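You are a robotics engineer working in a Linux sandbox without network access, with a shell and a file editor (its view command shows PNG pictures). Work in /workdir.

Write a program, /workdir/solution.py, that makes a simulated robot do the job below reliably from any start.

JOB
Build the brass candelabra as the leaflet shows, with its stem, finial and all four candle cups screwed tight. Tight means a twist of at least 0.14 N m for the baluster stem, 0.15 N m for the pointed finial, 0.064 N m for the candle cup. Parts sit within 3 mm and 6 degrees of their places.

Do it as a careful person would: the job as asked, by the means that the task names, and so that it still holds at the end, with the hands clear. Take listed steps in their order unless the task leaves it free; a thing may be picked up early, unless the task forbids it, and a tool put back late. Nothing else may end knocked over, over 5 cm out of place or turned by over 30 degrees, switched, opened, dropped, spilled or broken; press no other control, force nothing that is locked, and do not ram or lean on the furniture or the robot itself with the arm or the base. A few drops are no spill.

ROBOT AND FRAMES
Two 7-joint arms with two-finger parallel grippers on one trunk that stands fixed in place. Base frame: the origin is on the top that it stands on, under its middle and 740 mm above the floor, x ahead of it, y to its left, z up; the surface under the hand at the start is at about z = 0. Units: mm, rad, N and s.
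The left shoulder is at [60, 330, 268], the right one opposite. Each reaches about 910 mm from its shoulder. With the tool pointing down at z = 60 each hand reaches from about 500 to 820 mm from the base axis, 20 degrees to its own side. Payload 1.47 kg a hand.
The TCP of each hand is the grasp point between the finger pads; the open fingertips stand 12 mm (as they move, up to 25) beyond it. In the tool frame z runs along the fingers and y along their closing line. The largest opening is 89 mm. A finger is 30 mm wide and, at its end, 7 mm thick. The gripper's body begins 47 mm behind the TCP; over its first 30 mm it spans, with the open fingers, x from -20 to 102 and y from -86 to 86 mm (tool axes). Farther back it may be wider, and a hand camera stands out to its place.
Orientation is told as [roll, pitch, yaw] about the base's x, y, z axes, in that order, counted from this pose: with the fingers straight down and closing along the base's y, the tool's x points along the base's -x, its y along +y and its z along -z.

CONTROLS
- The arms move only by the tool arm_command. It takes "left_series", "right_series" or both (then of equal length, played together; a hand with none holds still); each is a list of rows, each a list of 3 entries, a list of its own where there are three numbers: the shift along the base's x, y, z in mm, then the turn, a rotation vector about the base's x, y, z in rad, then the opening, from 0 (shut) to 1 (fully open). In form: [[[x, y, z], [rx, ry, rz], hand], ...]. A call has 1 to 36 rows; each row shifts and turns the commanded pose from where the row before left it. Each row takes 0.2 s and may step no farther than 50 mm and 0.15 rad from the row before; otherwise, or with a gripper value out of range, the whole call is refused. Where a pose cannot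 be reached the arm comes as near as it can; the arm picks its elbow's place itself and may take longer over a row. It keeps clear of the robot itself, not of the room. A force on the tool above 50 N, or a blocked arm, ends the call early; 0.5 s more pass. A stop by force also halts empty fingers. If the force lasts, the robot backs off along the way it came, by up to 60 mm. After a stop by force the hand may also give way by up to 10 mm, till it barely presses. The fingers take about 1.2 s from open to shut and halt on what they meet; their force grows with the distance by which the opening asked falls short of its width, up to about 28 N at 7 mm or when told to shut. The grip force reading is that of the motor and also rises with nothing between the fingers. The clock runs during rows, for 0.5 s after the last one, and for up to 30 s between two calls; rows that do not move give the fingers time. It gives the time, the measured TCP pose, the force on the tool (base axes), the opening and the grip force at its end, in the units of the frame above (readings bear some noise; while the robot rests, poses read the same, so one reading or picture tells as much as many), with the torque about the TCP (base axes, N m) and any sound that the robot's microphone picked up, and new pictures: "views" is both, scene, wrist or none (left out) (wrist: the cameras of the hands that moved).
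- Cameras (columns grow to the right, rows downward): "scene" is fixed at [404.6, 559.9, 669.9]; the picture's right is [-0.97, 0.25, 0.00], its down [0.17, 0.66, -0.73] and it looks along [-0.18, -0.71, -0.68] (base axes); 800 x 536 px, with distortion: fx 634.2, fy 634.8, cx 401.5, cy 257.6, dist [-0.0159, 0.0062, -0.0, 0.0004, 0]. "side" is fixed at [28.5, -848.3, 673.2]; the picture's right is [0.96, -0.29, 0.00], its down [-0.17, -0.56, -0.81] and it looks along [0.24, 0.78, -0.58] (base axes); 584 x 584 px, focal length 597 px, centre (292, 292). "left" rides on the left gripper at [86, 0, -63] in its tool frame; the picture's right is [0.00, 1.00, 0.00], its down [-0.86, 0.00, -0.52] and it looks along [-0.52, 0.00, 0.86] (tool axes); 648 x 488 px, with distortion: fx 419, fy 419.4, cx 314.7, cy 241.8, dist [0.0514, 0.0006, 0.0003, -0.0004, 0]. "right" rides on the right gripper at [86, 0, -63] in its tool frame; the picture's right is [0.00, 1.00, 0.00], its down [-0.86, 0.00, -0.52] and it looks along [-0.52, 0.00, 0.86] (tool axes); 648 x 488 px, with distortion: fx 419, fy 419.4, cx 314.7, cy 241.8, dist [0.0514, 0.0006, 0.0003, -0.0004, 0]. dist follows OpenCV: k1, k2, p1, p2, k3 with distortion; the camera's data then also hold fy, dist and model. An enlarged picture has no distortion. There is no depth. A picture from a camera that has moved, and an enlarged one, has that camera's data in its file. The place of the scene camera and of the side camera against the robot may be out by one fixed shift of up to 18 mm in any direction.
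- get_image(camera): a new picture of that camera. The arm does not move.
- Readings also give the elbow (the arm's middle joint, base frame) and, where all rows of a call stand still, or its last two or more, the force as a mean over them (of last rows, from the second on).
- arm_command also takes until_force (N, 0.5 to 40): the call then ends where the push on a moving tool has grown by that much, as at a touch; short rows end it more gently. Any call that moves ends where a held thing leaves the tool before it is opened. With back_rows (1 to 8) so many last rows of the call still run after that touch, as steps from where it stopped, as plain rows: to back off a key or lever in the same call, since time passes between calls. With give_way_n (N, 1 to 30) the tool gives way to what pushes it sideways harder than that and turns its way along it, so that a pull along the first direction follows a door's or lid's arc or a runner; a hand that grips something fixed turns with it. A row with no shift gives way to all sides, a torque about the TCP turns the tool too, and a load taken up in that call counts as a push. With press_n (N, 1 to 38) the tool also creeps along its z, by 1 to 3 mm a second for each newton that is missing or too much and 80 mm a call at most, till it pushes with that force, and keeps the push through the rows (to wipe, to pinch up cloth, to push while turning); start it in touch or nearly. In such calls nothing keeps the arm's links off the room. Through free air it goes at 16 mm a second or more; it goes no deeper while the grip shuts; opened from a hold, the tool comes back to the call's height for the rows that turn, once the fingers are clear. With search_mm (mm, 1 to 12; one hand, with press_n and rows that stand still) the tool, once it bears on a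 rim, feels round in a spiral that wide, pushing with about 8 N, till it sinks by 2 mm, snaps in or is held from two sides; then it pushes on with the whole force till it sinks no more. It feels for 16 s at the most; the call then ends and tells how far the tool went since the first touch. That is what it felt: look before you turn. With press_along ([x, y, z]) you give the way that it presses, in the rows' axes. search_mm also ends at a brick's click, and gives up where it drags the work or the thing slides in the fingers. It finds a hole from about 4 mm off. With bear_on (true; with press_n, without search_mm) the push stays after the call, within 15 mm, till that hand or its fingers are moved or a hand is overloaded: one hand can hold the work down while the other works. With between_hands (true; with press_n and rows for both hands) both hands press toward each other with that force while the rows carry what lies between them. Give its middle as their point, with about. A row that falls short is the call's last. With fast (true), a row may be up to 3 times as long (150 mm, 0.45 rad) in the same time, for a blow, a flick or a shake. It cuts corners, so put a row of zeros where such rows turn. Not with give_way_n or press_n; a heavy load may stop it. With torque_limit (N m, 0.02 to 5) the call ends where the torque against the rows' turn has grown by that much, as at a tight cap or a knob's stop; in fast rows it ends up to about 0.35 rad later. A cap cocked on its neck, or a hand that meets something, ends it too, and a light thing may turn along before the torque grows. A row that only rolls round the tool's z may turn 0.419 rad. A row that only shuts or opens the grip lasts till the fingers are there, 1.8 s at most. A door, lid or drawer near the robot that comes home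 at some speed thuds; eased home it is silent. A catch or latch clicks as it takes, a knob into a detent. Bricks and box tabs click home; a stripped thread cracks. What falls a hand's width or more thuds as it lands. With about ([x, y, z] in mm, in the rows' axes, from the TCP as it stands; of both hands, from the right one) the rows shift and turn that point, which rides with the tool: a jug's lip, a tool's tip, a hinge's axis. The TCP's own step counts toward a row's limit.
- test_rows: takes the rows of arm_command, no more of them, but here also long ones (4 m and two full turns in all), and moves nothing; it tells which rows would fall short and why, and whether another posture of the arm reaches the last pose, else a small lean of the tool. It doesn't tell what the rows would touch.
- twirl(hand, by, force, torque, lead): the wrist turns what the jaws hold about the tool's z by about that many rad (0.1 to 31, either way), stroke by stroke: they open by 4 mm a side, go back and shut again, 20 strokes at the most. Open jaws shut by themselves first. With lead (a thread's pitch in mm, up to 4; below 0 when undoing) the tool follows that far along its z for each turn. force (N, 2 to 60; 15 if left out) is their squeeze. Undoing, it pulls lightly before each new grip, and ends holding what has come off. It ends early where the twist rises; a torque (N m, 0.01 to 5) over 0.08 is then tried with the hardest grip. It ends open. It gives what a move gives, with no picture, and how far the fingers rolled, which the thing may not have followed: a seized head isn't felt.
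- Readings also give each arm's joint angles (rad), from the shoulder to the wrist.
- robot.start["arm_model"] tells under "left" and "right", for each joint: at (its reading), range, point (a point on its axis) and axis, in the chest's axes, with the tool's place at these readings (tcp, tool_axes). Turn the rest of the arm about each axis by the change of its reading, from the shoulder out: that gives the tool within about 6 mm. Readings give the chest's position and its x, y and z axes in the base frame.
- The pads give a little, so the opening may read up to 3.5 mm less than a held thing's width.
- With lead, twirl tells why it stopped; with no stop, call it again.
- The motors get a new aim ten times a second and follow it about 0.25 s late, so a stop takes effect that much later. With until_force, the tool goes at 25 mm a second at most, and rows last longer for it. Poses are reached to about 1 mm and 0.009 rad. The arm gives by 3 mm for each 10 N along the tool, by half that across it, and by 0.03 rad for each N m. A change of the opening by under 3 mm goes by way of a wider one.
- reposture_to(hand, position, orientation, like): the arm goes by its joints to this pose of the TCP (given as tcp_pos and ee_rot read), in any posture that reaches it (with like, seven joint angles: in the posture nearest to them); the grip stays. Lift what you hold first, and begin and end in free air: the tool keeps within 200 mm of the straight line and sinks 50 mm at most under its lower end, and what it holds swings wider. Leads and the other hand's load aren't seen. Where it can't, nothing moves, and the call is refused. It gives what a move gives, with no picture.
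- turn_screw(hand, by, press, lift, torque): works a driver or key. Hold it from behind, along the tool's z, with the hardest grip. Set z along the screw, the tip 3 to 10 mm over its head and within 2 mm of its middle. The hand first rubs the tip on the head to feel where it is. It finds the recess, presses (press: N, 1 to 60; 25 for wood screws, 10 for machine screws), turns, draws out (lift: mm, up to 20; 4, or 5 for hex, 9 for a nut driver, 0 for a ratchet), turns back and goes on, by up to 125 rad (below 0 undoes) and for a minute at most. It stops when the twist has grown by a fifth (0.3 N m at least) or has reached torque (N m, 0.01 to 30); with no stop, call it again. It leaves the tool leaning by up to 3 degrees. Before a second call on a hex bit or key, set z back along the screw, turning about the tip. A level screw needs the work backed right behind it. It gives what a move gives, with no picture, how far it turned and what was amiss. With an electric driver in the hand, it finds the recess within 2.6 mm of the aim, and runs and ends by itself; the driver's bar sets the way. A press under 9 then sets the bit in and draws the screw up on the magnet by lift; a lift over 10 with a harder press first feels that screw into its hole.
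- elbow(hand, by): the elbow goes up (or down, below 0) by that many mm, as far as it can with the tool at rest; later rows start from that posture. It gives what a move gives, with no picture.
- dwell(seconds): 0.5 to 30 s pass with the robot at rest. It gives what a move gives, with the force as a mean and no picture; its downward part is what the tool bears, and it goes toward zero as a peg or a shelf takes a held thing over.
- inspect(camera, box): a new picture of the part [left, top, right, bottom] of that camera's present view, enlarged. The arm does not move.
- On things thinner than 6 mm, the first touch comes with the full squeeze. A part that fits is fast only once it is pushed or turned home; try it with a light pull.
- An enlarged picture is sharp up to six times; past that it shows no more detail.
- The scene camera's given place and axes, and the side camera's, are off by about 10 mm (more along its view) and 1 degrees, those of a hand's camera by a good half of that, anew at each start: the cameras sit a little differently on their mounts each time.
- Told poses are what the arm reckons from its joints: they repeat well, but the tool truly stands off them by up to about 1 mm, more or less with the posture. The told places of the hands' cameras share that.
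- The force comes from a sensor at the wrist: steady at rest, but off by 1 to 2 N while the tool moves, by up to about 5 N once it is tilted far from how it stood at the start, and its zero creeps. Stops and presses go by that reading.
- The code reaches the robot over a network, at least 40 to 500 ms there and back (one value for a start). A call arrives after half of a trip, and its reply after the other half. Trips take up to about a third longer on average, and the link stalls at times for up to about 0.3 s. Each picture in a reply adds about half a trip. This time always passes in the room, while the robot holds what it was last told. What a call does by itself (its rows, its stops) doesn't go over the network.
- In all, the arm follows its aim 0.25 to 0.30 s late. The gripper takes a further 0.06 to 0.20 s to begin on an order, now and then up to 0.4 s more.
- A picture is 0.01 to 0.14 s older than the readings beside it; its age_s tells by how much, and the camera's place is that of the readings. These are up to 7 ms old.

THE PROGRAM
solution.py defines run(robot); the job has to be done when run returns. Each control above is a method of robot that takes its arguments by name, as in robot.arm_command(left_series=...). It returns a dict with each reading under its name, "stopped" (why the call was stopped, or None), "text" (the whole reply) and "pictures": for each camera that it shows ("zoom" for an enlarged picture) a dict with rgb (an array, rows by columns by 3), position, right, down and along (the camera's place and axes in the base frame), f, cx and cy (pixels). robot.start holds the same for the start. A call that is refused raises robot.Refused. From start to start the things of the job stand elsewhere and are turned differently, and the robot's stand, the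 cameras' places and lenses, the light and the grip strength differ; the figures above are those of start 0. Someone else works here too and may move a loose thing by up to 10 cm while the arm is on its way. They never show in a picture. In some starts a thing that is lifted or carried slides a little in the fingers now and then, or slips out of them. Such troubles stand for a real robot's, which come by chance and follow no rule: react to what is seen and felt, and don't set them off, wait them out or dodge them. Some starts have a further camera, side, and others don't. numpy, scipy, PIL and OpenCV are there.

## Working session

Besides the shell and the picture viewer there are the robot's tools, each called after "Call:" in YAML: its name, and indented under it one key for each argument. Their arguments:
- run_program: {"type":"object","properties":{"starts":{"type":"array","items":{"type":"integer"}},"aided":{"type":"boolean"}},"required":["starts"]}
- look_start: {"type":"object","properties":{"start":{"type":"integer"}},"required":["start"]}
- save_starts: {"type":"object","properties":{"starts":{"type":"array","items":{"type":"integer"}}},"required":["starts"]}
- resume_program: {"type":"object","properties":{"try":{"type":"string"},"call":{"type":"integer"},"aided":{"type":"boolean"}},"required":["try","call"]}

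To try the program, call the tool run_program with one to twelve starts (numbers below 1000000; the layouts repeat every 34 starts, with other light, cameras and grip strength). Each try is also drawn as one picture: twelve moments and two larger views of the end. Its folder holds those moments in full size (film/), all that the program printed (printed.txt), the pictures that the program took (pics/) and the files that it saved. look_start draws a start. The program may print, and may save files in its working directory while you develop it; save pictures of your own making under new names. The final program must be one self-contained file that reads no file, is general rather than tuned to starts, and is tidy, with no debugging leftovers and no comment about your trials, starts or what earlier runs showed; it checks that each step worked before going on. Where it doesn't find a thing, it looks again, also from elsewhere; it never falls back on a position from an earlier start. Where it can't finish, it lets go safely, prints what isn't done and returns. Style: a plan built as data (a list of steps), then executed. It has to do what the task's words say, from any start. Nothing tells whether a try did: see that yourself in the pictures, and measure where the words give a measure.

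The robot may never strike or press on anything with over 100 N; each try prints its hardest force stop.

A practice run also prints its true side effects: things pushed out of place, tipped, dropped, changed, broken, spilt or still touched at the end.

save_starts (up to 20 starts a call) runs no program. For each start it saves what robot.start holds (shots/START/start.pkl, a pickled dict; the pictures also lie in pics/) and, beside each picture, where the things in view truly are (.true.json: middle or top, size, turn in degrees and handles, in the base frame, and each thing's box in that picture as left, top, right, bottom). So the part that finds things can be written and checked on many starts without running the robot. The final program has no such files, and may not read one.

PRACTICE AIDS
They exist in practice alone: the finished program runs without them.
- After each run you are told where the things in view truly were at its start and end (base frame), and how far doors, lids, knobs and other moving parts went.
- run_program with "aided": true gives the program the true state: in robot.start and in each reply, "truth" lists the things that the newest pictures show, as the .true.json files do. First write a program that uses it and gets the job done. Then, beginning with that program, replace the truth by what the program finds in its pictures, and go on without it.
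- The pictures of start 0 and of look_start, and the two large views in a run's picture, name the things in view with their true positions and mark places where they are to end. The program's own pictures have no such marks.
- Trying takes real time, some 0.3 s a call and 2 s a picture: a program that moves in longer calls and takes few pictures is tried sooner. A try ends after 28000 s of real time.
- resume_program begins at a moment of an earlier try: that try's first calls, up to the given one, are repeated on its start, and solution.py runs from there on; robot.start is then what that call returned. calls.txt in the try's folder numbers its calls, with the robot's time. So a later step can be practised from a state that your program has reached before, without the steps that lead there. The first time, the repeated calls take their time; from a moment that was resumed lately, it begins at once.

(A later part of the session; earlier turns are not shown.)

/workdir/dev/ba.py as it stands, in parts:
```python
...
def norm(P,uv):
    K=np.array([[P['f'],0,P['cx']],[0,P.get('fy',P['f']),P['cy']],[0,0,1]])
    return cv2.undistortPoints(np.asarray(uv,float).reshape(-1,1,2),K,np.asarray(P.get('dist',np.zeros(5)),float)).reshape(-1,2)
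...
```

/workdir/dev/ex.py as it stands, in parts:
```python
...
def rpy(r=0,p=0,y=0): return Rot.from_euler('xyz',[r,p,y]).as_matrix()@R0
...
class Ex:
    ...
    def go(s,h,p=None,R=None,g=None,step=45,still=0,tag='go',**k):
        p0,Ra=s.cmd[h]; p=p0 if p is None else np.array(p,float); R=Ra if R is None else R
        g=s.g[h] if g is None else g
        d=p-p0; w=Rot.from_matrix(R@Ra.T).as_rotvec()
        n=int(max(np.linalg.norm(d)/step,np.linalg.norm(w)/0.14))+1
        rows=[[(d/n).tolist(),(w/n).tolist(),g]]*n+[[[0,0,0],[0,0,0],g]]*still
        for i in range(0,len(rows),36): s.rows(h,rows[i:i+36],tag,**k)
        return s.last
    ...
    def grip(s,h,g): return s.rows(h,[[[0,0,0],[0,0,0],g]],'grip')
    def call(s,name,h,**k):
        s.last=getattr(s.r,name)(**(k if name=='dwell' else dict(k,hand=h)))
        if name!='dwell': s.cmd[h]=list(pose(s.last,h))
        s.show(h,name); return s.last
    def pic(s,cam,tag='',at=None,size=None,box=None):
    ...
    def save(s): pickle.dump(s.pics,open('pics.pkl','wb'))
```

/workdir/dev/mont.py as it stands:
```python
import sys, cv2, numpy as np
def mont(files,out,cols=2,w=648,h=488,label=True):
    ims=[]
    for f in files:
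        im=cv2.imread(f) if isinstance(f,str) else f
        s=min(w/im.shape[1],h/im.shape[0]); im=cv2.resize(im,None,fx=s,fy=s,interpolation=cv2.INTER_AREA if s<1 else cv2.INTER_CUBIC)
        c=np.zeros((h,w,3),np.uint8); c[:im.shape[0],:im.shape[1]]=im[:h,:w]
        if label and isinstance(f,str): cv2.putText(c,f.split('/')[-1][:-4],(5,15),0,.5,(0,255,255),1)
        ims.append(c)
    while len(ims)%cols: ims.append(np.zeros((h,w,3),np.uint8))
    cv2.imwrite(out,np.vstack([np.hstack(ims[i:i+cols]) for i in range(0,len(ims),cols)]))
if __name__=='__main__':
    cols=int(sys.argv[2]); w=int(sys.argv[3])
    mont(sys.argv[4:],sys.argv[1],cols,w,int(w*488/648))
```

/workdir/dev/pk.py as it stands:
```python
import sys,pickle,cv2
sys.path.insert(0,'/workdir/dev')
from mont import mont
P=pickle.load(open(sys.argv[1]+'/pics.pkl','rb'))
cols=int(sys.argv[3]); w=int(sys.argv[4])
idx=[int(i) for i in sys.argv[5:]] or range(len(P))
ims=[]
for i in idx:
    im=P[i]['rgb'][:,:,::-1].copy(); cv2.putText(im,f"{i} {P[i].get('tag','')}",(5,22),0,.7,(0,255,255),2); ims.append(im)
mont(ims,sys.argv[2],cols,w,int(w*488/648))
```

View /workdir/view/a.png

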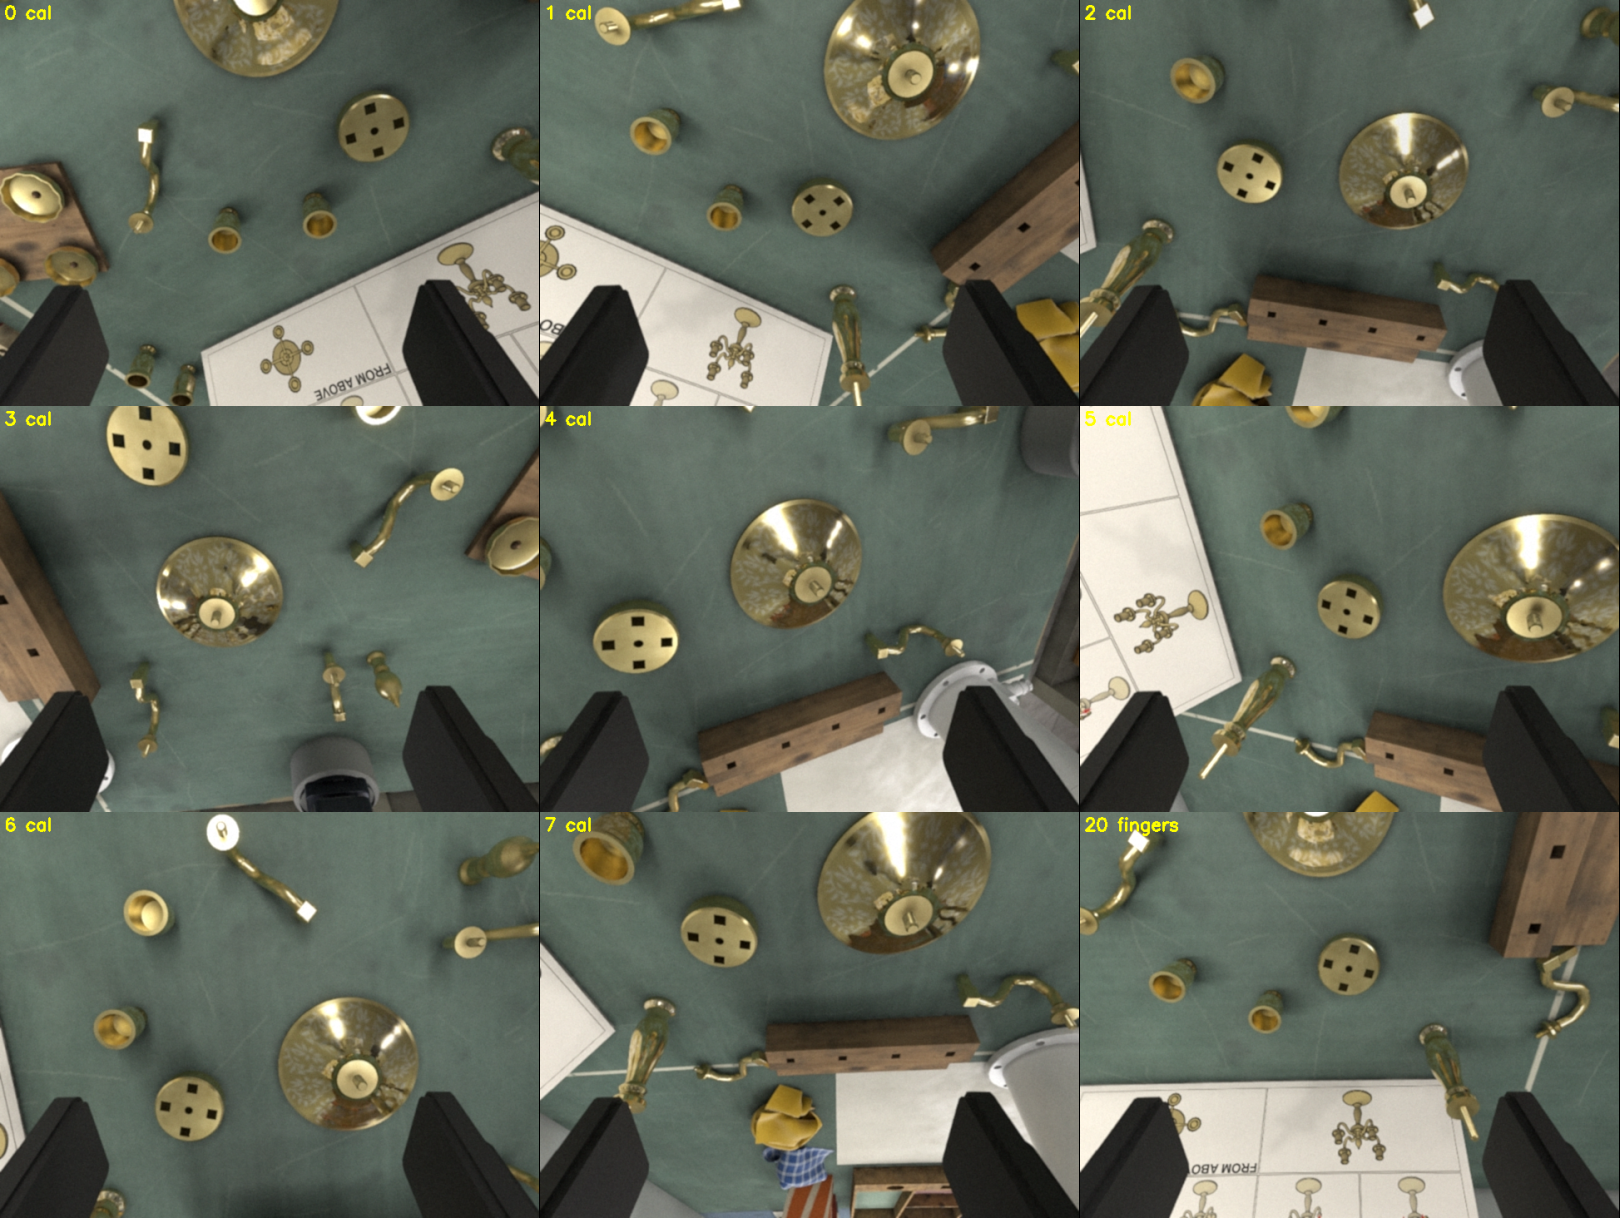

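```bash
cd /workdir; cat > solution.py <<'EOF'
import sys; sys.path.insert(0,'/workdir/dev')
from ex import *
def run(robot):
    e=Ex(robot); L='left'; Rr='right'
    try:
        # start 6
        e.go(L,[330,100,300])
        for p,r in (([330,-230,230],(0,0,0)),([330,-230,230],(0,0,1.2)),([300,-200,230],(0,0,2.4)),([330,-230,200],(0.4,0,1.5)),([330,-230,200],(-0.4,0,1.5)),([330,-230,200],(0,0.4,1.5)),([330,-230,220],(0,-0.4,1.5))):
            e.go(Rr,p,rpy(*r),still=2); e.pic(Rr,'cal')
        e.go(Rr,[330,-230,260],rpy(0,-1.028,1.571),still=2)
        p,R=e.cmd[Rr]; c=p+R@[86,0,-63]; print('cam',c)
        spot=c+[0,260,0]
        def show(name,xy,z,yaw,mid,size,w=1.0,under=True):
            e.go(L,[*xy,260],rpy(0,0,yaw),g=w); e.go(L,[*xy,z+30]); e.go(L,[*xy,z],step=15,still=1); 
            e.call('dwell',L,seconds=1)
            e.grip(L,0); e.go(L,[*xy,z+20],step=10); e.go(L,[*xy,300]); e.call('dwell',L,seconds=1)
            e.go(L,spot+[0,0,z-mid],rpy(0,0,-1.571 if name!='arm' else -1.571),still=2)
            e.pic(Rr,name,spot,size)
            if name=='stem':
                e.pic(Rr,name,spot+[0,0,45],70); e.pic(Rr,name,spot-[0,0,45],70); e.pic(Rr,'whole')
            e.pic(L,name)
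            if under:
                R=rpy(0,-0.7,-1.571); e.go(L,spot-R@[0,0,z],R,still=2); e.pic(Rr,name+' under',spot,60)
            e.go(L,[*xy,300],rpy(0,0,yaw)); e.go(L,[*xy,z+15]); e.go(L,[*xy,z],step=5); e.grip(L,w); e.go(L,[*xy,260])
        show('stem',(233,-17),110,0,68,150,.7)
        show('cup',(311,26),45,0,21,60,.7)
        show('finial',(245,-169+0),52,0,34,80,.7) if 0 else 0
        a=np.radians(-122)
        show('arm',np.array([321,234])-15*np.array([np.cos(a),np.sin(a)]),38,a+np.pi,30,80,.5,False)
    finally: e.save()
EOF
```

```text
(no output)
```

Call:
run_program:
  starts: [6]

```text
start 6: the program ran to its end; ended at 112 s after 71 calls; force stops 0; side effects: none; picture: runs/005_start6/film.png
truly, at the start (base frame, mm): candelabra foot middle [346.0, -76.0, 24.0], turned -100.0 degrees; arm hub middle [147.0, -116.0, 9.0], turned 132.0 degrees; scroll arm middle [465.0, -58.0, 28.0], turned -56.0 degrees; drip pan middle [221.0, -265.0, 21.0], turned -92.0 degrees; scroll arm middle [164.0, 211.0, 28.0], turned -88.0 degrees; drip pan middle [219.0, -345.0, 21.0], turned -92.0 degrees; scroll arm middle [321.0, 234.0, 28.0], turned -122.0 degrees; drip pan middle [301.0, -267.0, 21.0], turned -92.0 degrees; scroll arm middle [435.0, 177.0, 34.0], turned 120.0 degrees; drip pan middle [299.0, -347.0, 21.0], turned -92.0 degrees; baluster stem middle [233.0, -17.0, 68.0], turned 64.0 degrees; pointed finial middle [245.0, -169.0, 34.0], turned -36.0 degrees; candle cup middle [311.0, 26.0, 21.0], turned -38.0 degrees; candle cup middle [363.0, -315.0, 21.0], turned 57.0 degrees; candle cup middle [448.0, -222.0, 21.0], turned 155.0 degrees; candle cup middle [498.0, -345.0, 21.0], turned -46.0 degrees
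truly, at the end (base frame, mm): candelabra foot middle [346.0, -76.0, 24.0], turned -100.0 degrees; arm hub middle [147.0, -116.0, 9.0], turned 132.0 degrees; scroll arm middle [465.0, -58.0, 28.0], turned -56.0 degrees; drip pan middle [221.0, -265.0, 21.0], turned -92.0 degrees; scroll arm middle [164.0, 211.0, 28.0], turned -88.0 degrees; drip pan middle [219.0, -345.0, 21.0], turned -92.0 degrees; scroll arm middle [321.0, 234.0, 28.0], turned -123.0 degrees; drip pan middle [301.0, -267.0, 21.0], turned -92.0 degrees; scroll arm middle [435.0, 177.0, 34.0], turned 120.0 degrees; drip pan middle [299.0, -347.0, 21.0], turned -92.0 degrees; baluster stem middle [214.0, -18.0, 68.0], turned 59.0 degrees; pointed finial middle [245.0, -169.0, 34.0], turned -36.0 degrees; candle cup middle [311.0, 25.0, 21.0], turned -38.0 degrees; candle cup middle [363.0, -315.0, 21.0], turned 57.0 degrees; candle cup middle [448.0, -222.0, 21.0], turned 155.0 degrees; candle cup middle [498.0, -345.0, 21.0], turned -46.0 degrees
.8] r=[0.002, -0.003, 1.01] F=[0.0, 0.0, 0.1] T=[0.02, 0.0, 0.01] gap=44.6 gf=0.1 q=[1.573, -1.288, -1.372, 2.779, -1.286, 1.381, -0.922] stop=None []
[97] go t=87.5 p=[327.5, 246.6, 37.8] r=[-0.002, -0.003, 1.011] F=[-0.1, 0.1, 0.3] T=[-0.01, -0.01, 0.02] gap=44.6 gf=0.1 q=[1.59, -1.265, -1.496, 2.793, -1.398, 1.312, -0.901] stop=None []
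[98] dwell t=89.2 p=[327.6, 246.5, 38.0] r=[-0.002, -0.003, 1.011] F=[0.0, 0.0, 0.2] T=[0.01, -0.01, 0.01] gap=44.6 gf=0.0 q=[1.59, -1.267, -1.496, 2.793, -1.398, 1.312, -0.901] stop=None []
[99] grip t=90.8 p=[327.6, 246.5, 37.9] r=[-0.002, -0.003, 1.011] F=[0.0, 0.0, 0.3] T=[0.0, 0.0, 0.02] gap=8.6 gf=27.9 q=[1.59, -1.267, -1.496, 2.793, -1.398, 1.311, -0.901] stop=None []
[101] go t=92.1 p=[328.0, 245.8, 57.9] r=[-0.002, -0.003, 1.011] F=[0.0, -0.2, -0.5] T=[0.06, 0.0, 0.01] gap=8.6 gf=28.1 q=[1.576, -1.279, -1.412, 2.787, -1.323, 1.353, -0.913] stop=None []
[103] go t=94.0 p=[327.2, 246.1, 299.0] r=[0.0, -0.003, 1.011] F=[0.2, -0.1, -0.9] T=[0.04, 0.0, 0.01] gap=8.6 gf=27.9 q=[1.648, -1.194, -0.74, 2.36, -0.702, 1.796, -0.993] stop=None []
[105] dwell t=95.7 p=[328.0, 245.7, 299.7] r=[-0.002, -0.003, 1.011] F=[0.0, -0.2, -0.8] T=[0.06, -0.01, 0.01] gap=8.6 gf=27.8 q=[1.649, -1.19, -0.74, 2.356, -0.702, 1.796, -0.995] stop=None []
[110] go t=100.6 p=[330.1, -69.5, 227.5] r=[-0.002, 0.0, -1.574] F=[-0.1, -0.2, -0.6] T=[0.02, -0.02, 0.02] gap=8.6 gf=27.8 q=[2.901, -1.206, -1.262, 1.892, -1.122, 1.726, -2.971] stop=None []
  pic 16 right arm [228, 177, 400, 306]
  pic 17 left arm None
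[117] go t=105.6 p=[327.4, 246.0, 299.4] r=[-0.002, -0.004, 1.012] F=[-0.4, -0.2, -1.2] T=[0.06, -0.05, 0.0] gap=8.6 gf=27.8 q=[1.641, -1.189, -0.738, 2.36, -0.698, 1.792, -0.998] stop=None []
[119] go t=107.7 p=[327.2, 246.1, 52.3] r=[-0.002, -0.002, 1.008] F=[-0.1, -0.3, -0.5] T=[0.05, -0.03, 0.01] gap=8.6 gf=27.4 q=[1.576, -1.272, -1.435, 2.791, -1.342, 1.337, -0.913] stop=None []
[121] go t=109.1 p=[327.5, 246.1, 37.9] r=[0.0, -0.002, 1.008] F=[-0.6, 0.3, 1.8] T=[0.04, 0.01, 0.01] gap=8.6 gf=27.7 q=[1.593, -1.26, -1.496, 2.791, -1.393, 1.307, -0.902] stop=None []
[123] grip t=110.6 p=[327.8, 246.2, 36.8] r=[0.0, -0.002, 1.008] F=[0.0, -0.3, 0.1] T=[0.05, 0.0, 0.02] gap=44.3 gf=0.1 q=[1.593, -1.26, -1.501, 2.791, -1.398, 1.306, -0.901] stop=None []
[124] go t=112.3 p=[327.7, 245.7, 259.1] r=[-0.003, -0.002, 1.008] F=[0.0, -0.2, 0.4] T=[0.05, -0.01, 0.02] gap=44.3 gf=0.1 q=[1.618, -1.239, -0.806, 2.468, -0.766, 1.723, -0.988] stop=None []
```

```bash
cd /workdir; ls runs; cut -c1-170 runs/*start6/printed.txt | grep -A1 'dwell\|grip\|cam'; python3 dev/pk.py runs/005_start6 view/a.png 3 540 7 8 9 10 11 12 13 14 15 16 17
```

```text
003_start0
004_start3
005_start6
cam [ 330.02003465 -328.36664657  218.90252513]
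[27] go t=24.5 p=[232.5, -17.0, 260.3] r=[0.002, -0.002, 0.003] F=[-0.3, 0.0, 0.2] T=[-0.01, -0.04, 0.0] gap=61.9 gf=0.1 q=[0.606, -0.33, 0.449, 2.246, 0.148, 1.199, -2.1
--
[30] dwell t=28.8 p=[233.3, -17.5, 110.5] r=[0.0, 0.0, 0.002] F=[0.1, 0.0, 0.0] T=[0.01, 0.0, 0.01] gap=61.9 gf=0.0 q=[0.6, -0.093, 0.51, 2.505, 0.068, 0.719, -2.084] sto
[32] grip t=30.5 p=[233.3, -17.4, 110.5] r=[0.0, 0.0, 0.002] F=[0.2, 0.4, 0.3] T=[-0.01, 0.02, 0.0] gap=25.6 gf=28.3 q=[0.6, -0.093, 0.51, 2.505, 0.068, 0.719, -2.084] st
[34] go t=31.8 p=[233.0, -16.9, 130.3] r=[0.0, 0.0, 0.002] F=[0.0, -0.1, -4.2] T=[0.01, 0.01, 0.01] gap=25.6 gf=27.7 q=[0.607, -0.145, 0.501, 2.485, 0.098, 0.785, -2.107]
--
[36] dwell t=35.1 p=[232.9, -16.7, 300.4] r=[0.0, 0.0, 0.002] F=[-0.1, 0.0, -3.8] T=[0.0, -0.01, 0.0] gap=25.6 gf=27.7 q=[0.621, -0.342, 0.417, 2.147, 0.141, 1.314, -2.16
[41] go t=40.1 p=[330.6, -68.3, 260.2] r=[-0.002, 0.002, -1.571] F=[0.0, 0.0, -4.0] T=[0.02, 0.0, 0.0] gap=25.6 gf=28.4 q=[2.85, -0.991, -1.306, 1.843, -0.941, 1.635, -3.
--
[61] grip t=52.1 p=[233.3, -17.0, 111.5] r=[-0.002, 0.0, 0.002] F=[0.0, 0.1, 0.1] T=[-0.02, 0.0, 0.01] gap=61.9 gf=0.0 q=[2.63, -0.859, -1.435, 2.426, -0.977, 1.129, -1.3
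[62] go t=53.6 p=[232.7, -16.7, 259.7] r=[-0.005, 0.0, 0.0] F=[-0.1, 0.0, 0.2] T=[0.01, 0.0, 0.0] gap=61.9 gf=0.1 q=[2.534, -0.857, -1.066, 2.199, -0.728, 1.477, -1.398] 
--
[66] dwell t=59.6 p=[310.7, 26.1, 44.5] r=[0.0, -0.002, -0.002] F=[-0.1, 0.0, 0.0] T=[0.02, -0.03, 0.0] gap=61.9 gf=0.1 q=[2.546, -1.009, -1.651, 2.419, -1.23, 1.11, -1.4
[68] grip t=61.3 p=[310.7, 26.1, 44.5] r=[0.0, -0.002, -0.002] F=[-0.1, 0.2, 0.4] T=[0.01, -0.02, 0.01] gap=27.7 gf=27.4 q=[2.546, -1.009, -1.651, 2.419, -1.23, 1.11, -1.
[70] go t=62.5 p=[310.6, 26.1, 64.6] r=[0.0, -0.002, -0.002] F=[-0.1, 0.0, -0.8] T=[0.01, -0.03, 0.0] gap=27.7 gf=28.2 q=[2.515, -0.995, -1.587, 2.417, -1.176, 1.141, -1.
--
[73] dwell t=66.1 p=[310.8, 25.9, 299.7] r=[0.0, -0.002, -0.002] F=[-0.2, 0.1, -0.8] T=[-0.02, -0.03, 0.01] gap=27.7 gf=27.9 q=[2.412, -0.909, -1.035, 2.068, -0.75, 1.632
[77] go t=69.6 p=[329.7, -68.5, 242.1] r=[0.0, 0.002, -1.567] F=[0.0, 0.2, -0.8] T=[-0.01, -0.01, 0.01] gap=27.7 gf=27.7 q=[2.882, -1.124, -1.274, 1.873, -1.051, 1.696, -
--
[92] grip t=80.5 p=[310.4, 25.1, 44.5] r=[0.0, 0.002, -0.005] F=[-0.2, 0.2, 0.3] T=[-0.02, -0.02, 0.01] gap=61.6 gf=0.1 q=[2.548, -1.061, -1.639, 2.412, -1.258, 1.155, -1
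[93] go t=82.1 p=[310.4, 25.1, 259.4] r=[-0.002, 0.0, -0.005] F=[-0.1, -0.2, -0.1] T=[0.05, -0.02, 0.01] gap=61.6 gf=0.1 q=[2.423, -0.972, -1.094, 2.161, -0.824, 1.569, -
--
[98] dwell t=89.2 p=[327.6, 246.5, 38.0] r=[-0.002, -0.003, 1.011] F=[0.0, 0.0, 0.2] T=[0.01, -0.01, 0.01] gap=44.6 gf=0.0 q=[1.59, -1.267, -1.496, 2.793, -1.398, 1.312, 
[99] grip t=90.8 p=[327.6, 246.5, 37.9] r=[-0.002, -0.003, 1.011] F=[0.0, 0.0, 0.3] T=[0.0, 0.0, 0.02] gap=8.6 gf=27.9 q=[1.59, -1.267, -1.496, 2.793, -1.398, 1.311, -0.9
[101] go t=92.1 p=[328.0, 245.8, 57.9] r=[-0.002, -0.003, 1.011] F=[0.0, -0.2, -0.5] T=[0.06, 0.0, 0.01] gap=8.6 gf=28.1 q=[1.576, -1.279, -1.412, 2.787, -1.323, 1.353, -
--
[105] dwell t=95.7 p=[328.0, 245.7, 299.7] r=[-0.002, -0.003, 1.011] F=[0.0, -0.2, -0.8] T=[0.06, -0.01, 0.01] gap=8.6 gf=27.8 q=[1.649, -1.19, -0.74, 2.356, -0.702, 1.79
[110] go t=100.6 p=[330.1, -69.5, 227.5] r=[-0.002, 0.0, -1.574] F=[-0.1, -0.2, -0.6] T=[0.02, -0.02, 0.02] gap=8.6 gf=27.8 q=[2.901, -1.206, -1.262, 1.892, -1.122, 1.726
--
[123] grip t=110.6 p=[327.8, 246.2, 36.8] r=[0.0, -0.002, 1.008] F=[0.0, -0.3, 0.1] T=[0.05, 0.0, 0.02] gap=44.3 gf=0.1 q=[1.593, -1.26, -1.501, 2.791, -1.398, 1.306, -0.
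[124] go t=112.3 p=[327.7, 245.7, 259.1] r=[-0.003, -0.002, 1.008] F=[0.0, -0.2, 0.4] T=[0.05, -0.01, 0.02] gap=44.3 gf=0.1 q=[1.618, -1.239, -0.806, 2.468, -0.766, 1.723
```

View /workdir/view/a.png

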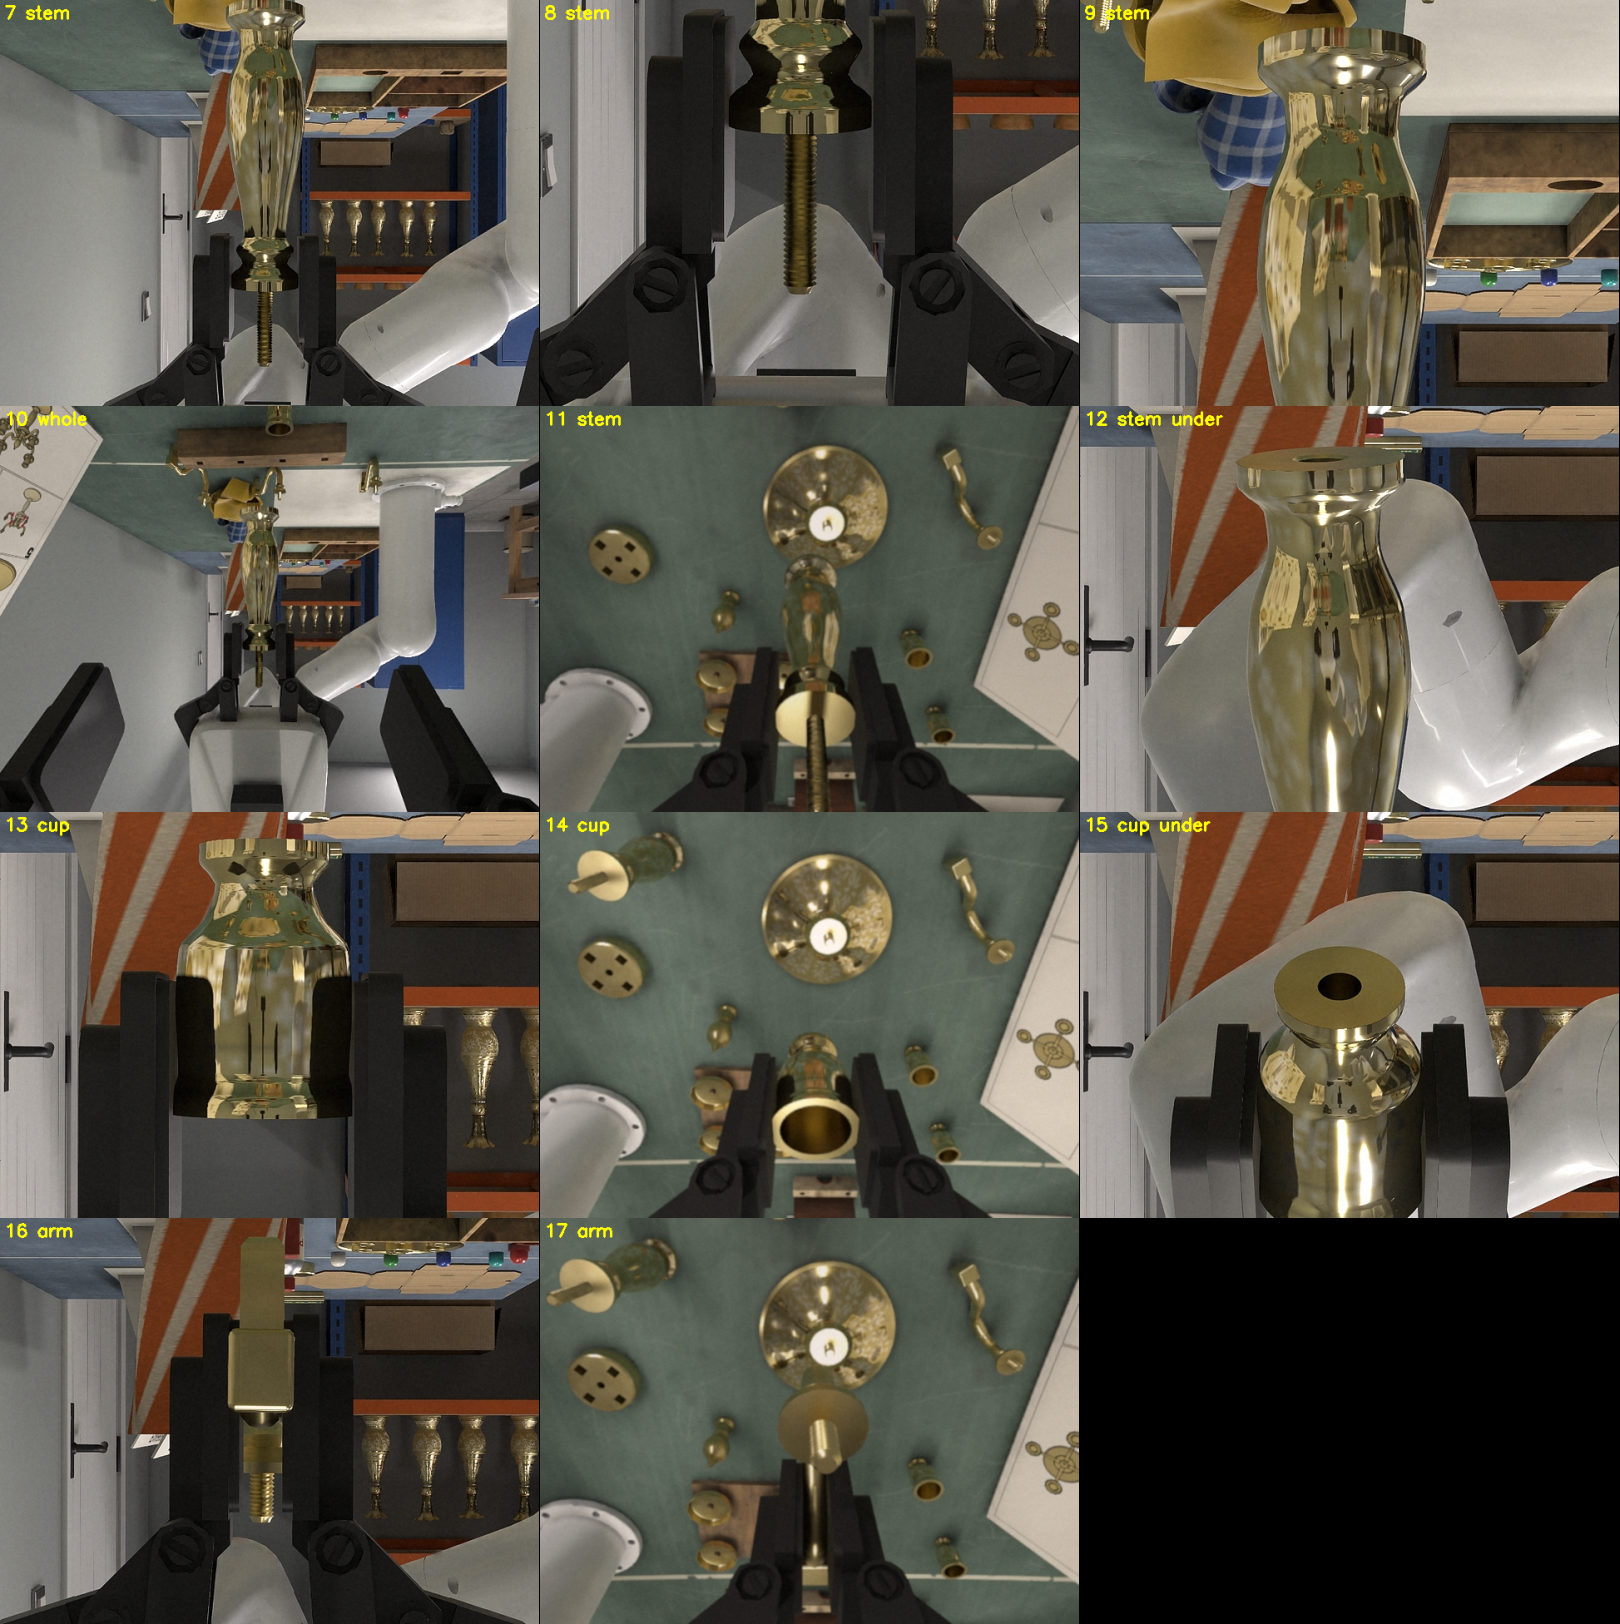

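```bash
cd /workdir; cat > solution.py <<'EOF'
import sys; sys.path.insert(0,'/workdir/dev')
from ex import *
def run(robot):
    e=Ex(robot); L='left'; Rr='right'
    print(time.time())
    T=robot.start['truth']
    def near(n,xy): return min([t for t in T if n in t['name'] and t['tilt']<3],key=lambda t:np.linalg.norm(np.array(t['centre'][:2])-xy))
    try:
        first=near('foot',[0,0])['centre'][0]>330
        e.go(L,[330,200,300])
        for p,r in (([330,-200,230],(0,0,0.3)),([330,-200,230],(0,0,1.2)),([300,-150,230],(0,0,2.4)),([330,-200,200],(0.4,0,1.5)),([330,-200,200],(0,-0.4,1.5))):
            e.go(Rr,p,rpy(*r),still=2); e.pic(Rr,'cal')
        e.go(Rr,[330,-230,260],rpy(0,-1.028,1.571),still=2)
        p,R=e.cmd[Rr]; c=p+R@[86,0,-63]; print('cam',c)
        spot=c+[0,300,0]
        def rep(p,yaw):
            az=np.arctan2(p[1]-330,p[0]-60)
            like=[-az,0,0,2.1,0,1.1,np.clip(-az-np.pi+yaw if yaw>az else -az+np.pi+yaw,-3,3)]
            print('like',like)
            e.call('reposture_to',L,position=list(map(float,p)),orientation=[0,0,float(yaw)],like=list(map(float,like)))
        def show(name,xy,z,yaw,mid,size,w=1.0,yaw2=1.571):
            rep([*xy,260],yaw); e.go(L,[*xy,z+30],rpy(0,0,yaw),g=w); e.go(L,[*xy,z],step=15,still=1); 
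            e.grip(L,0); e.go(L,[*xy,z+20],step=10); e.go(L,[*xy,260],still=3)
            rep(spot+[0,0,z-mid],yaw2); e.go(L,spot+[0,0,z-mid],rpy(0,0,yaw2),still=3)
            e.pic(Rr,name,spot,size); e.pic(L,name)
            if name=='hub': e.pic(Rr,'hand',spot+[0,0,100],330); e.go(L,None,rpy(0,0,0),still=2); e.pic(Rr,'hand',spot+[0,0,100],330)
            rep([*xy,260],yaw); e.go(L,[*xy,z+15],rpy(0,0,yaw)); e.go(L,[*xy,z],step=5); e.grip(L,w); e.go(L,[*xy,260])
        if first:
            show('finial',near('finial',[0,0])['centre'][:2],55,1.0,34,80,.6)
            show('pan',near('pan',[300,0])['centre'][:2],36,.8,21,50,.8)
            t=near('scroll',[330,230]); a=np.radians(t['yaw'])
            show('arm',np.array(t['centre'][:2])-15*np.array([np.cos(a),np.sin(a)]),44,a+np.pi,30,90,.5,0.)
        else:
            show('hub',near('hub',[0,0])['centre'][:2],26,0.5,9,60,.9)
            show('foot',near('foot',[0,0])['centre'][:2],49,0.5,24,110,.8)
    finally: e.save()
EOF
```

```text
(no output)
```

Call:
run_program:
  starts: [6,3]
  aided: true

```text
start 6: the program crashed; ended at 19 s after 13 calls; force stops 0; side effects: none; picture: runs/006_start6/film.png
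truly, at the start (base frame, mm): candelabra foot middle [346.0, -76.0, 24.0], turned -100.0 degrees; arm hub middle [147.0, -116.0, 9.0], turned 132.0 degrees; scroll arm middle [465.0, -58.0, 28.0], turned -56.0 degrees; drip pan middle [221.0, -265.0, 21.0], turned -92.0 degrees; scroll arm middle [164.0, 211.0, 28.0], turned -88.0 degrees; drip pan middle [219.0, -345.0, 21.0], turned -92.0 degrees; scroll arm middle [321.0, 234.0, 28.0], turned -122.0 degrees; drip pan middle [301.0, -267.0, 21.0], turned -92.0 degrees; scroll arm middle [435.0, 177.0, 34.0], turned 120.0 degrees; drip pan middle [299.0, -347.0, 21.0], turned -92.0 degrees; baluster stem middle [233.0, -17.0, 68.0], turned 64.0 degrees; pointed finial middle [245.0, -169.0, 34.0], turned -36.0 degrees; candle cup middle [311.0, 26.0, 21.0], turned -38.0 degrees; candle cup middle [363.0, -315.0, 21.0], turned 57.0 degrees; candle cup middle [448.0, -222.0, 21.0], turned 155.0 degrees; candle cup middle [498.0, -345.0, 21.0], turned -46.0 degrees
truly, at the end (base frame, mm): candelabra foot middle [346.0, -76.0, 24.0], turned -100.0 degrees; arm hub middle [147.0, -116.0, 9.0], turned 132.0 degrees; scroll arm middle [465.0, -58.0, 28.0], turned -56.0 degrees; drip pan middle [221.0, -265.0, 21.0], turned -92.0 degrees; scroll arm middle [164.0, 211.0, 28.0], turned -88.0 degrees; drip pan middle [219.0, -345.0, 21.0], turned -92.0 degrees; scroll arm middle [321.0, 234.0, 28.0], turned -122.0 degrees; drip pan middle [301.0, -267.0, 21.0], turned -92.0 degrees; scroll arm middle [435.0, 177.0, 34.0], turned 120.0 degrees; drip pan middle [299.0, -347.0, 21.0], turned -92.0 degrees; baluster stem middle [233.0, -17.0, 68.0], turned 64.0 degrees; pointed finial middle [245.0, -169.0, 34.0],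 turned -36.0 degrees; candle cup middle [311.0, 26.0, 21.0], turned -38.0 degrees; candle cup middle [363.0, -315.0, 21.0], turned 57.0 degrees; candle cup middle [448.0, -222.0, 21.0], turned 155.0 degrees; candle cup middle [498.0, -345.0, 21.0], turned -46.0 degrees
8, 0.583, 1.363, 2.735] stop=None []
  pic 0 right cal None
[9] go t=7.9 p=[330.2, -200.0, 229.4] r=[0.002, -0.004, 1.199] F=[-0.2, 0.0, 0.5] T=[0.0, -0.03, 0.0] gap=88.9 gf=0.0 q=[-0.326, -0.764, 0.637, 2.552, 0.449, 1.276, 1.969] stop=None []
  pic 1 right cal None
[12] go t=11.1 p=[300.3, -149.6, 229.6] r=[0.0, 0.0, 2.4] F=[-0.1, 0.4, 0.4] T=[-0.06, -0.02, -0.01] gap=88.9 gf=0.0 q=[0.037, -0.691, 0.511, 2.559, 0.339, 1.227, 1.07] stop=None []
  pic 2 right cal None
[17] go t=13.8 p=[329.6, -199.4, 200.2] r=[0.398, -0.003, 1.499] F=[-0.1, 1.4, 0.2] T=[-0.19, -0.03, 0.11] gap=88.9 gf=0.0 q=[-0.3, -0.291, 0.586, 2.346, 0.283, 1.436, 1.782] stop=None []
  pic 3 right cal None
[20] go t=16.2 p=[329.9, -199.1, 199.9] r=[-0.002, -0.403, 1.498] F=[1.6, -0.3, 1.0] T=[0.0, 0.23, 0.1] gap=88.9 gf=0.1 q=[-0.183, -0.724, 0.34, 2.749, 0.7, 1.126, 1.403] stop=None []
  pic 4 right cal None
[24] go t=18.6 p=[330.1, -229.2, 260.1] r=[0.004, -1.024, 1.567] F=[4.1, -0.2, 1.9] T=[-0.21, 0.32, 0.54] gap=88.9 gf=0.1 q=[-0.197, -0.541, -0.162, 2.677, 0.867, 1.492, 0.948] stop=None []
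cam [ 330.02003465 -328.36664657  218.90252513]
like [np.float64(1.2157643679365675), 0, 0, 2.1, 0, 1.1, np.float64(-0.9258282856532256)]
Traceback (most recent call last):
  File "solution.py", line 29, in run
    show('finial',near('finial',[0,0])['centre'][:2],55,1.0,34,80,.6)
    ~~~~^^^^^^^^^^^^^^^^^^^^^^^^^^^^^^^^^^^^^^^^^^^^^^^^^^^^^^^^^^^^^
  File "solution.py", line 22, in show
    rep([*xy,260],yaw); e.go(L,[*xy,z+30],rpy(0,0,yaw),g=w); e.go(L,[*xy,z],step=15,still=1);
    ~~~^^^^^^^^^^^^^^^
  File "solution.py", line 20, in rep
    e.call('reposture_to',L,position=list(map(float,p)),orientation=[0,0,float(yaw)],like=list(map(float,like)))
    ~~~~~~^^^^^^^^^^^^^^^^^^^^^^^^^^^^^^^^^^^^^^^^^^^^^^^^^^^^^^^^^^^^^^^^^^^^^^^^^^^^^^^^^^^^^^^^^^^^^^^^^^^^^^
  File "/workdir/dev/ex.py", line 32, in call
    s.last=getattr(s.r,name)(**(k if name=='dwell' else dict(k,hand=h)))
           ~~~~~~~~~~~~~~~~~^^^^^^^^^^^^^^^^^^^^^^^^^^^^^^^^^^^^^^^^^^^^
Refused: it found no way there; nothing moved

start 3: the program ran to its end; ended at 75 s after 45 calls; force stops 0; side effects: none; picture: runs/006_start3/film.png
truly, at the start (base frame, mm): candelabra foot middle [261.0, 86.0, 24.0], turned 93.0 degrees; arm hub middle [394.0, 108.0, 9.0], turned 74.0 degrees; scroll arm middle [153.0, -10.0, 28.0], turned 4.0 degrees; drip pan middle [278.0, -160.0, 21.0], turned -117.0 degrees; scroll arm middle [155.0, 185.0, 28.0], turned 173.0 degrees; drip pan middle [241.0, -231.0, 21.0], turned -117.0 degrees; scroll arm middle [318.0, -65.0, 28.0], turned -44.0 degrees; drip pan middle [349.0, -197.0, 21.0], turned -117.0 degrees; scroll arm middle [432.0, 306.0, 8.0], turned 30.0 degrees; drip pan middle [312.0, -268.0, 21.0], turned -117.0 degrees; baluster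 stem middle [479.0, 197.0, 68.0], turned 108.0 degrees; pointed finial middle [162.0, -58.0, 34.0], turned 74.0 degrees; candle cup middle [433.0, 32.0, 21.0], turned -8.0 degrees; candle cup middle [499.0, -250.0, 21.0], turned -170.0 degrees; candle cup middle [399.0, -46.0, 21.0], turned -3.0 degrees; candle cup middle [558.0, -235.0, 21.0], turned 83.0 degrees
truly, at the end (base frame, mm): candelabra foot middle [264.0, 83.0, 24.0], turned 101.0 degrees; arm hub middle [395.0, 108.0, 9.0], turned 75.0 degrees; scroll arm middle [153.0, -10.0, 28.0], turned 4.0 degrees; drip pan middle [278.0, -160.0, 21.0], turned -117.0 degrees; scroll arm middle [155.0, 185.0, 28.0], turned 173.0 degrees; drip pan middle [241.0, -231.0, 21.0], turned -117.0 degrees; scroll arm middle [318.0, -65.0, 28.0], turned -44.0 degrees; drip pan middle [349.0, -197.0, 21.0], turned -117.0 degrees; scroll arm middle [432.0, 306.0, 8.0], turned 30.0 degrees; drip pan middle [312.0, -268.0, 21.0], turned -117.0 degrees; baluster stem middle [479.0, 197.0, 68.0], turned 108.0 degrees; pointed finial middle [162.0, -58.0, 34.0], turned 74.0 degrees; candle cup middle [433.0, 32.0, 21.0], turned -8.0 degrees; candle cup middle [499.0, -250.0, 21.0], turned -170.0 degrees; candle cup middle [399.0, -46.0, 21.0], turned -3.0 degrees; candle cup middle [558.0, -235.0, 21.0], turned 83.0 degrees
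]
[63] go t=52.2 p=[260.9, 86.2, 79.1] r=[0.002, 0.0, 0.501] F=[-0.1, 0.0, 0.5] T=[-0.01, -0.01, 0.0] gap=71.4 gf=0.1 q=[0.902, -0.234, -0.023, 2.777, -0.009, 0.6, -1.751] stop=None []
[64] go t=53.7 p=[260.9, 85.6, 49.0] r=[0.003, 0.0, 0.501] F=[0.2, -0.1, -0.1] T=[0.02, 0.05, 0.01] gap=71.4 gf=0.0 q=[0.902, -0.124, -0.021, 2.793, -0.005, 0.478, -1.754] stop=None []
[66] grip t=55.4 p=[261.5, 85.5, 52.8] r=[0.003, 0.0, 0.503] F=[-2.2, 2.6, 9.1] T=[0.1, 0.08, 0.05] gap=35.9 gf=27.6 q=[0.902, -0.138, -0.021, 2.787, -0.007, 0.496, -1.752] stop=None []
[68] go t=56.8 p=[260.3, 86.9, 64.8] r=[0.007, 0.002, 0.501] F=[0.0, -0.1, -10.4] T=[-0.01, 0.0, 0.0] gap=7.4 gf=27.7 q=[0.901, -0.185, -0.019, 2.784, -0.007, 0.55, -1.752] stop=None []
[71] go t=59.5 p=[261.3, 86.0, 260.0] r=[0.005, 0.0, 0.503] F=[0.3, 0.0, -10.4] T=[-0.02, 0.04, 0.01] gap=7.4 gf=28.1 q=[0.894, -0.548, -0.01, 2.45, -0.007, 1.244, -1.752] stop=None []
like [np.float64(0.9250754134765126), 0, 0, 2.1, 0, 1.1, np.float64(-0.6455172401132805)]
[74] reposture_to t=61.8 p=[330.0, -28.5, 243.6] r=[-0.004, -0.002, 1.567] F=[0.1, 0.1, -10.2] T=[-0.01, 0.02, 0.01] gap=7.4 gf=27.8 q=[0.92, -0.079, 0.007, 2.084, -0.003, 1.136, -0.646] stop=None []
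[76] go t=63.5 p=[330.8, -28.6, 244.1] r=[0.004, 0.003, 1.574] F=[0.1, -0.1, -10.4] T=[0.0, 0.01, 0.01] gap=7.4 gf=28.1 q=[0.918, -0.077, 0.005, 2.08, 0.005, 1.138, -0.648] stop=None []
  pic 9 right foot [356, 252, 574, 416]
  pic 10 left foot None
like [np.float64(0.8817283016950708), 0, 0, 2.1, 0, 1.1, np.float64(-1.7598643518947226)]
[81] reposture_to t=66.7 p=[260.6, 85.9, 260.0] r=[-0.002, 0.002, 0.498] F=[0.3, -0.3, -10.5] T=[0.03, 0.04, 0.0] gap=7.4 gf=28.1 q=[0.916, -0.555, -0.03, 2.457, -0.014, 1.237, -1.749] stop=None []
[84] go t=68.7 p=[261.5, 86.0, 64.2] r=[0.002, -0.007, 0.497] F=[0.2, 0.1, -10.5] T=[-0.01, 0.04, 0.0] gap=7.0 gf=28.0 q=[0.909, -0.183, -0.028, 2.787, -0.023, 0.538, -1.744] stop=None []
[86] go t=70.4 p=[264.1, 83.1, 61.5] r=[-0.005, -0.007, 0.497] F=[-4.4, 6.0, 19.2] T=[0.19, 0.15, -0.02] gap=7.0 gf=27.9 q=[0.909, -0.164, -0.028, 2.78, -0.023, 0.52, -1.744] stop=None []
[88] grip t=73.0 p=[263.9, 82.8, 61.6] r=[-0.005, -0.007, 0.497] F=[0.0, 0.0, 0.0] T=[0.0, 0.0, 0.01] gap=71.8 gf=0.1 q=[0.908, -0.164, -0.026, 2.78, -0.021, 0.518, -1.744] stop=None []
[90] go t=74.9 p=[261.5, 86.4, 260.5] r=[0.0, -0.005, 0.499] F=[0.0, 0.0, 0.0] T=[0.0, 0.02, 0.0] gap=71.8 gf=0.0 q=[0.902, -0.553, -0.016, 2.454, -0.014, 1.239, -1.751] stop=None []
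```

```bash
cd /workdir; ls runs; for d in runs/006* runs/007*; do head -1 $d/printed.txt; cut -c1-220 $d/printed.txt | grep -B1 'like\|repost\|grip' | grep -v '^--' | sed 's/r=\[[^]]*\] //; s/ stop=None \[\]//'| head -24; tail -1 $d/printed.txt | cut -c1-30; done
```

```text
003_start0
004_start3
005_start6
006_start3
006_start6
1798050179.2532578
cam [ 330.02003465 -328.36664657  218.90252513]
like [np.float64(0.5866194785651033), 0, 0, 2.1, 0, 1.1, np.float64(-2.05497317502469)]
[23] reposture_to t=19.0 p=[394.2, 108.2, 259.8] F=[-0.2, -0.1, -0.1] T=[0.02, -0.01, 0.03] gap=88.9 gf=0.0 q=[0.567, -0.248, 0.017, 2.208, 0.003, 1.183, -2.059]
[27] go t=22.6 p=[393.8, 108.2, 26.2] F=[0.1, -0.1, -0.1] T=[0.01, 0.02, 0.01] gap=80.0 gf=0.1 q=[0.555, 0.183, 0.031, 2.505, -0.014, 0.454, -2.046]
[29] grip t=24.9 p=[393.9, 108.0, 26.5] F=[0.4, 0.3, 0.0] T=[-0.06, 0.0, 0.02] gap=56.2 gf=27.7 q=[0.555, 0.182, 0.031, 2.505, -0.014, 0.452, -2.046]
[34] go t=28.6 p=[394.0, 107.8, 259.7] F=[0.1, -0.1, -3.1] T=[0.01, 0.02, 0.01] gap=56.2 gf=26.8 q=[0.539, -0.251, 0.045, 2.211, 0.01, 1.18, -2.065]
like [np.float64(0.9250754134765126), 0, 0, 2.1, 0, 1.1, np.float64(-0.6455172401132805)]
[37] reposture_to t=31.3 p=[329.6, -28.6, 235.4] F=[0.1, 0.1, -3.2] T=[-0.01, 0.03, 0.01] gap=56.2 gf=27.4 q=[0.881, -0.073, 0.045, 2.101, 0.002, 1.114, -0.644]
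  pic 8 right hand [173, 211, 648, 488]
like [np.float64(0.5866194785651033), 0, 0, 2.1, 0, 1.1, np.float64(-2.05497317502469)]
[52] reposture_to t=40.8 p=[393.5, 107.5, 259.6] F=[0.1, -0.1, -2.8] T=[0.01, 0.01, 0.01] gap=56.2 gf=27.8 q=[0.581, -0.248, 0.005, 2.208, 0.003, 1.183, -2.053]
[57] go t=45.2 p=[393.9, 108.5, 26.5] F=[0.1, -0.2, -3.1] T=[0.02, 0.02, 0.0] gap=56.2 gf=27.4 q=[0.567, 0.182, 0.017, 2.503, -0.002, 0.457, -2.053]
[58] grip t=46.7 p=[394.4, 108.2, 26.6] F=[0.1, -0.1, 0.0] T=[0.01, 0.02, 0.01] gap=80.3 gf=0.0 q=[0.565, 0.183, 0.019, 2.501, -0.003, 0.459, -2.061]
[60] go t=48.8 p=[394.9, 108.8, 260.9] F=[0.1, 0.2, -0.2] T=[-0.03, 0.02, 0.01] gap=80.3 gf=0.0 q=[0.548, -0.25, 0.031, 2.206, 0.01, 1.183, -2.073]
like [np.float64(0.8817283016950708), 0, 0, 2.1, 0, 1.1, np.float64(-1.7598643518947226)]
[62] reposture_to t=50.3 p=[260.8, 86.0, 259.9] F=[0.3, -0.2, -0.2] T=[0.03, 0.05, 0.01] gap=80.3 gf=0.2 q=[0.908, -0.555, -0.019, 2.457, -0.014, 1.236, -1.744]
[64] go t=53.7 p=[260.9, 85.6, 49.0] F=[0.2, -0.1, -0.1] T=[0.02, 0.05, 0.01] gap=71.4 gf=0.0 q=[0.902, -0.124, -0.021, 2.793, -0.005, 0.478, -1.754]
[66] grip t=55.4 p=[261.5, 85.5, 52.8] F=[-2.2, 2.6, 9.1] T=[0.1, 0.08, 0.05] gap=35.9 gf=27.6 q=[0.902, -0.138, -0.021, 2.787, -0.007, 0.496, -1.752]
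[71] go t=59.5 p=[261.3, 86.0, 260.0] F=[0.3, 0.0, -10.4] T=[-0.02, 0.04, 0.01] gap=7.4 gf=28.1 q=[0.894, -0.548, -0.01, 2.45, -0.007, 1.244, -1.752]
like [np.float64(0.9250754134765126), 0, 0, 2.1, 0, 1.1, np.float64(-0.6455172401132805)]
[74] reposture_to t=61.8 p=[330.0, -28.5, 243.6] F=[0.1, 0.1, -10.2] T=[-0.01, 0.02, 0.01] gap=7.4 gf=27.8 q=[0.92, -0.079, 0.007, 2.084, -0.003, 1.136, -0.646]
  pic 10 left foot None
like [np.float64(0.8817283016950708), 0, 0, 2.1, 0, 1.1, np.float64(-1.7598643518947226)]
[81] reposture_to t=66.7 p=[260.6, 85.9, 260.0] F=[0.3, -0.3, -10.5] T=[0.03, 0.04, 0.0] gap=7.4 gf=28.1 q=[0.916, -0.555, -0.03, 2.457, -0.014, 1.237, -1.749]
[90] go t=74.9 p=[261.5, 86.4,
1798050179.2518432
cam [ 330.02003465 -328.36664657  218.90252513]
like [np.float64(1.2157643679365675), 0, 0, 2.1, 0, 1.1, np.float64(-0.9258282856532256)]
  File "solution.py", line 20, in rep
    e.call('reposture_to',L,position=list(map(float,p)),orientation=[0,0,float(yaw)],like=list(map(float,like)))
Refused: it found no way therehead: cannot open 'runs/007*/printed.txt' for reading: No such file or directory
cut: 'runs/007*/printed.txt': No such file or directory
tail: cannot open 'runs/007*/printed.txt' for reading: No such file or directory
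```

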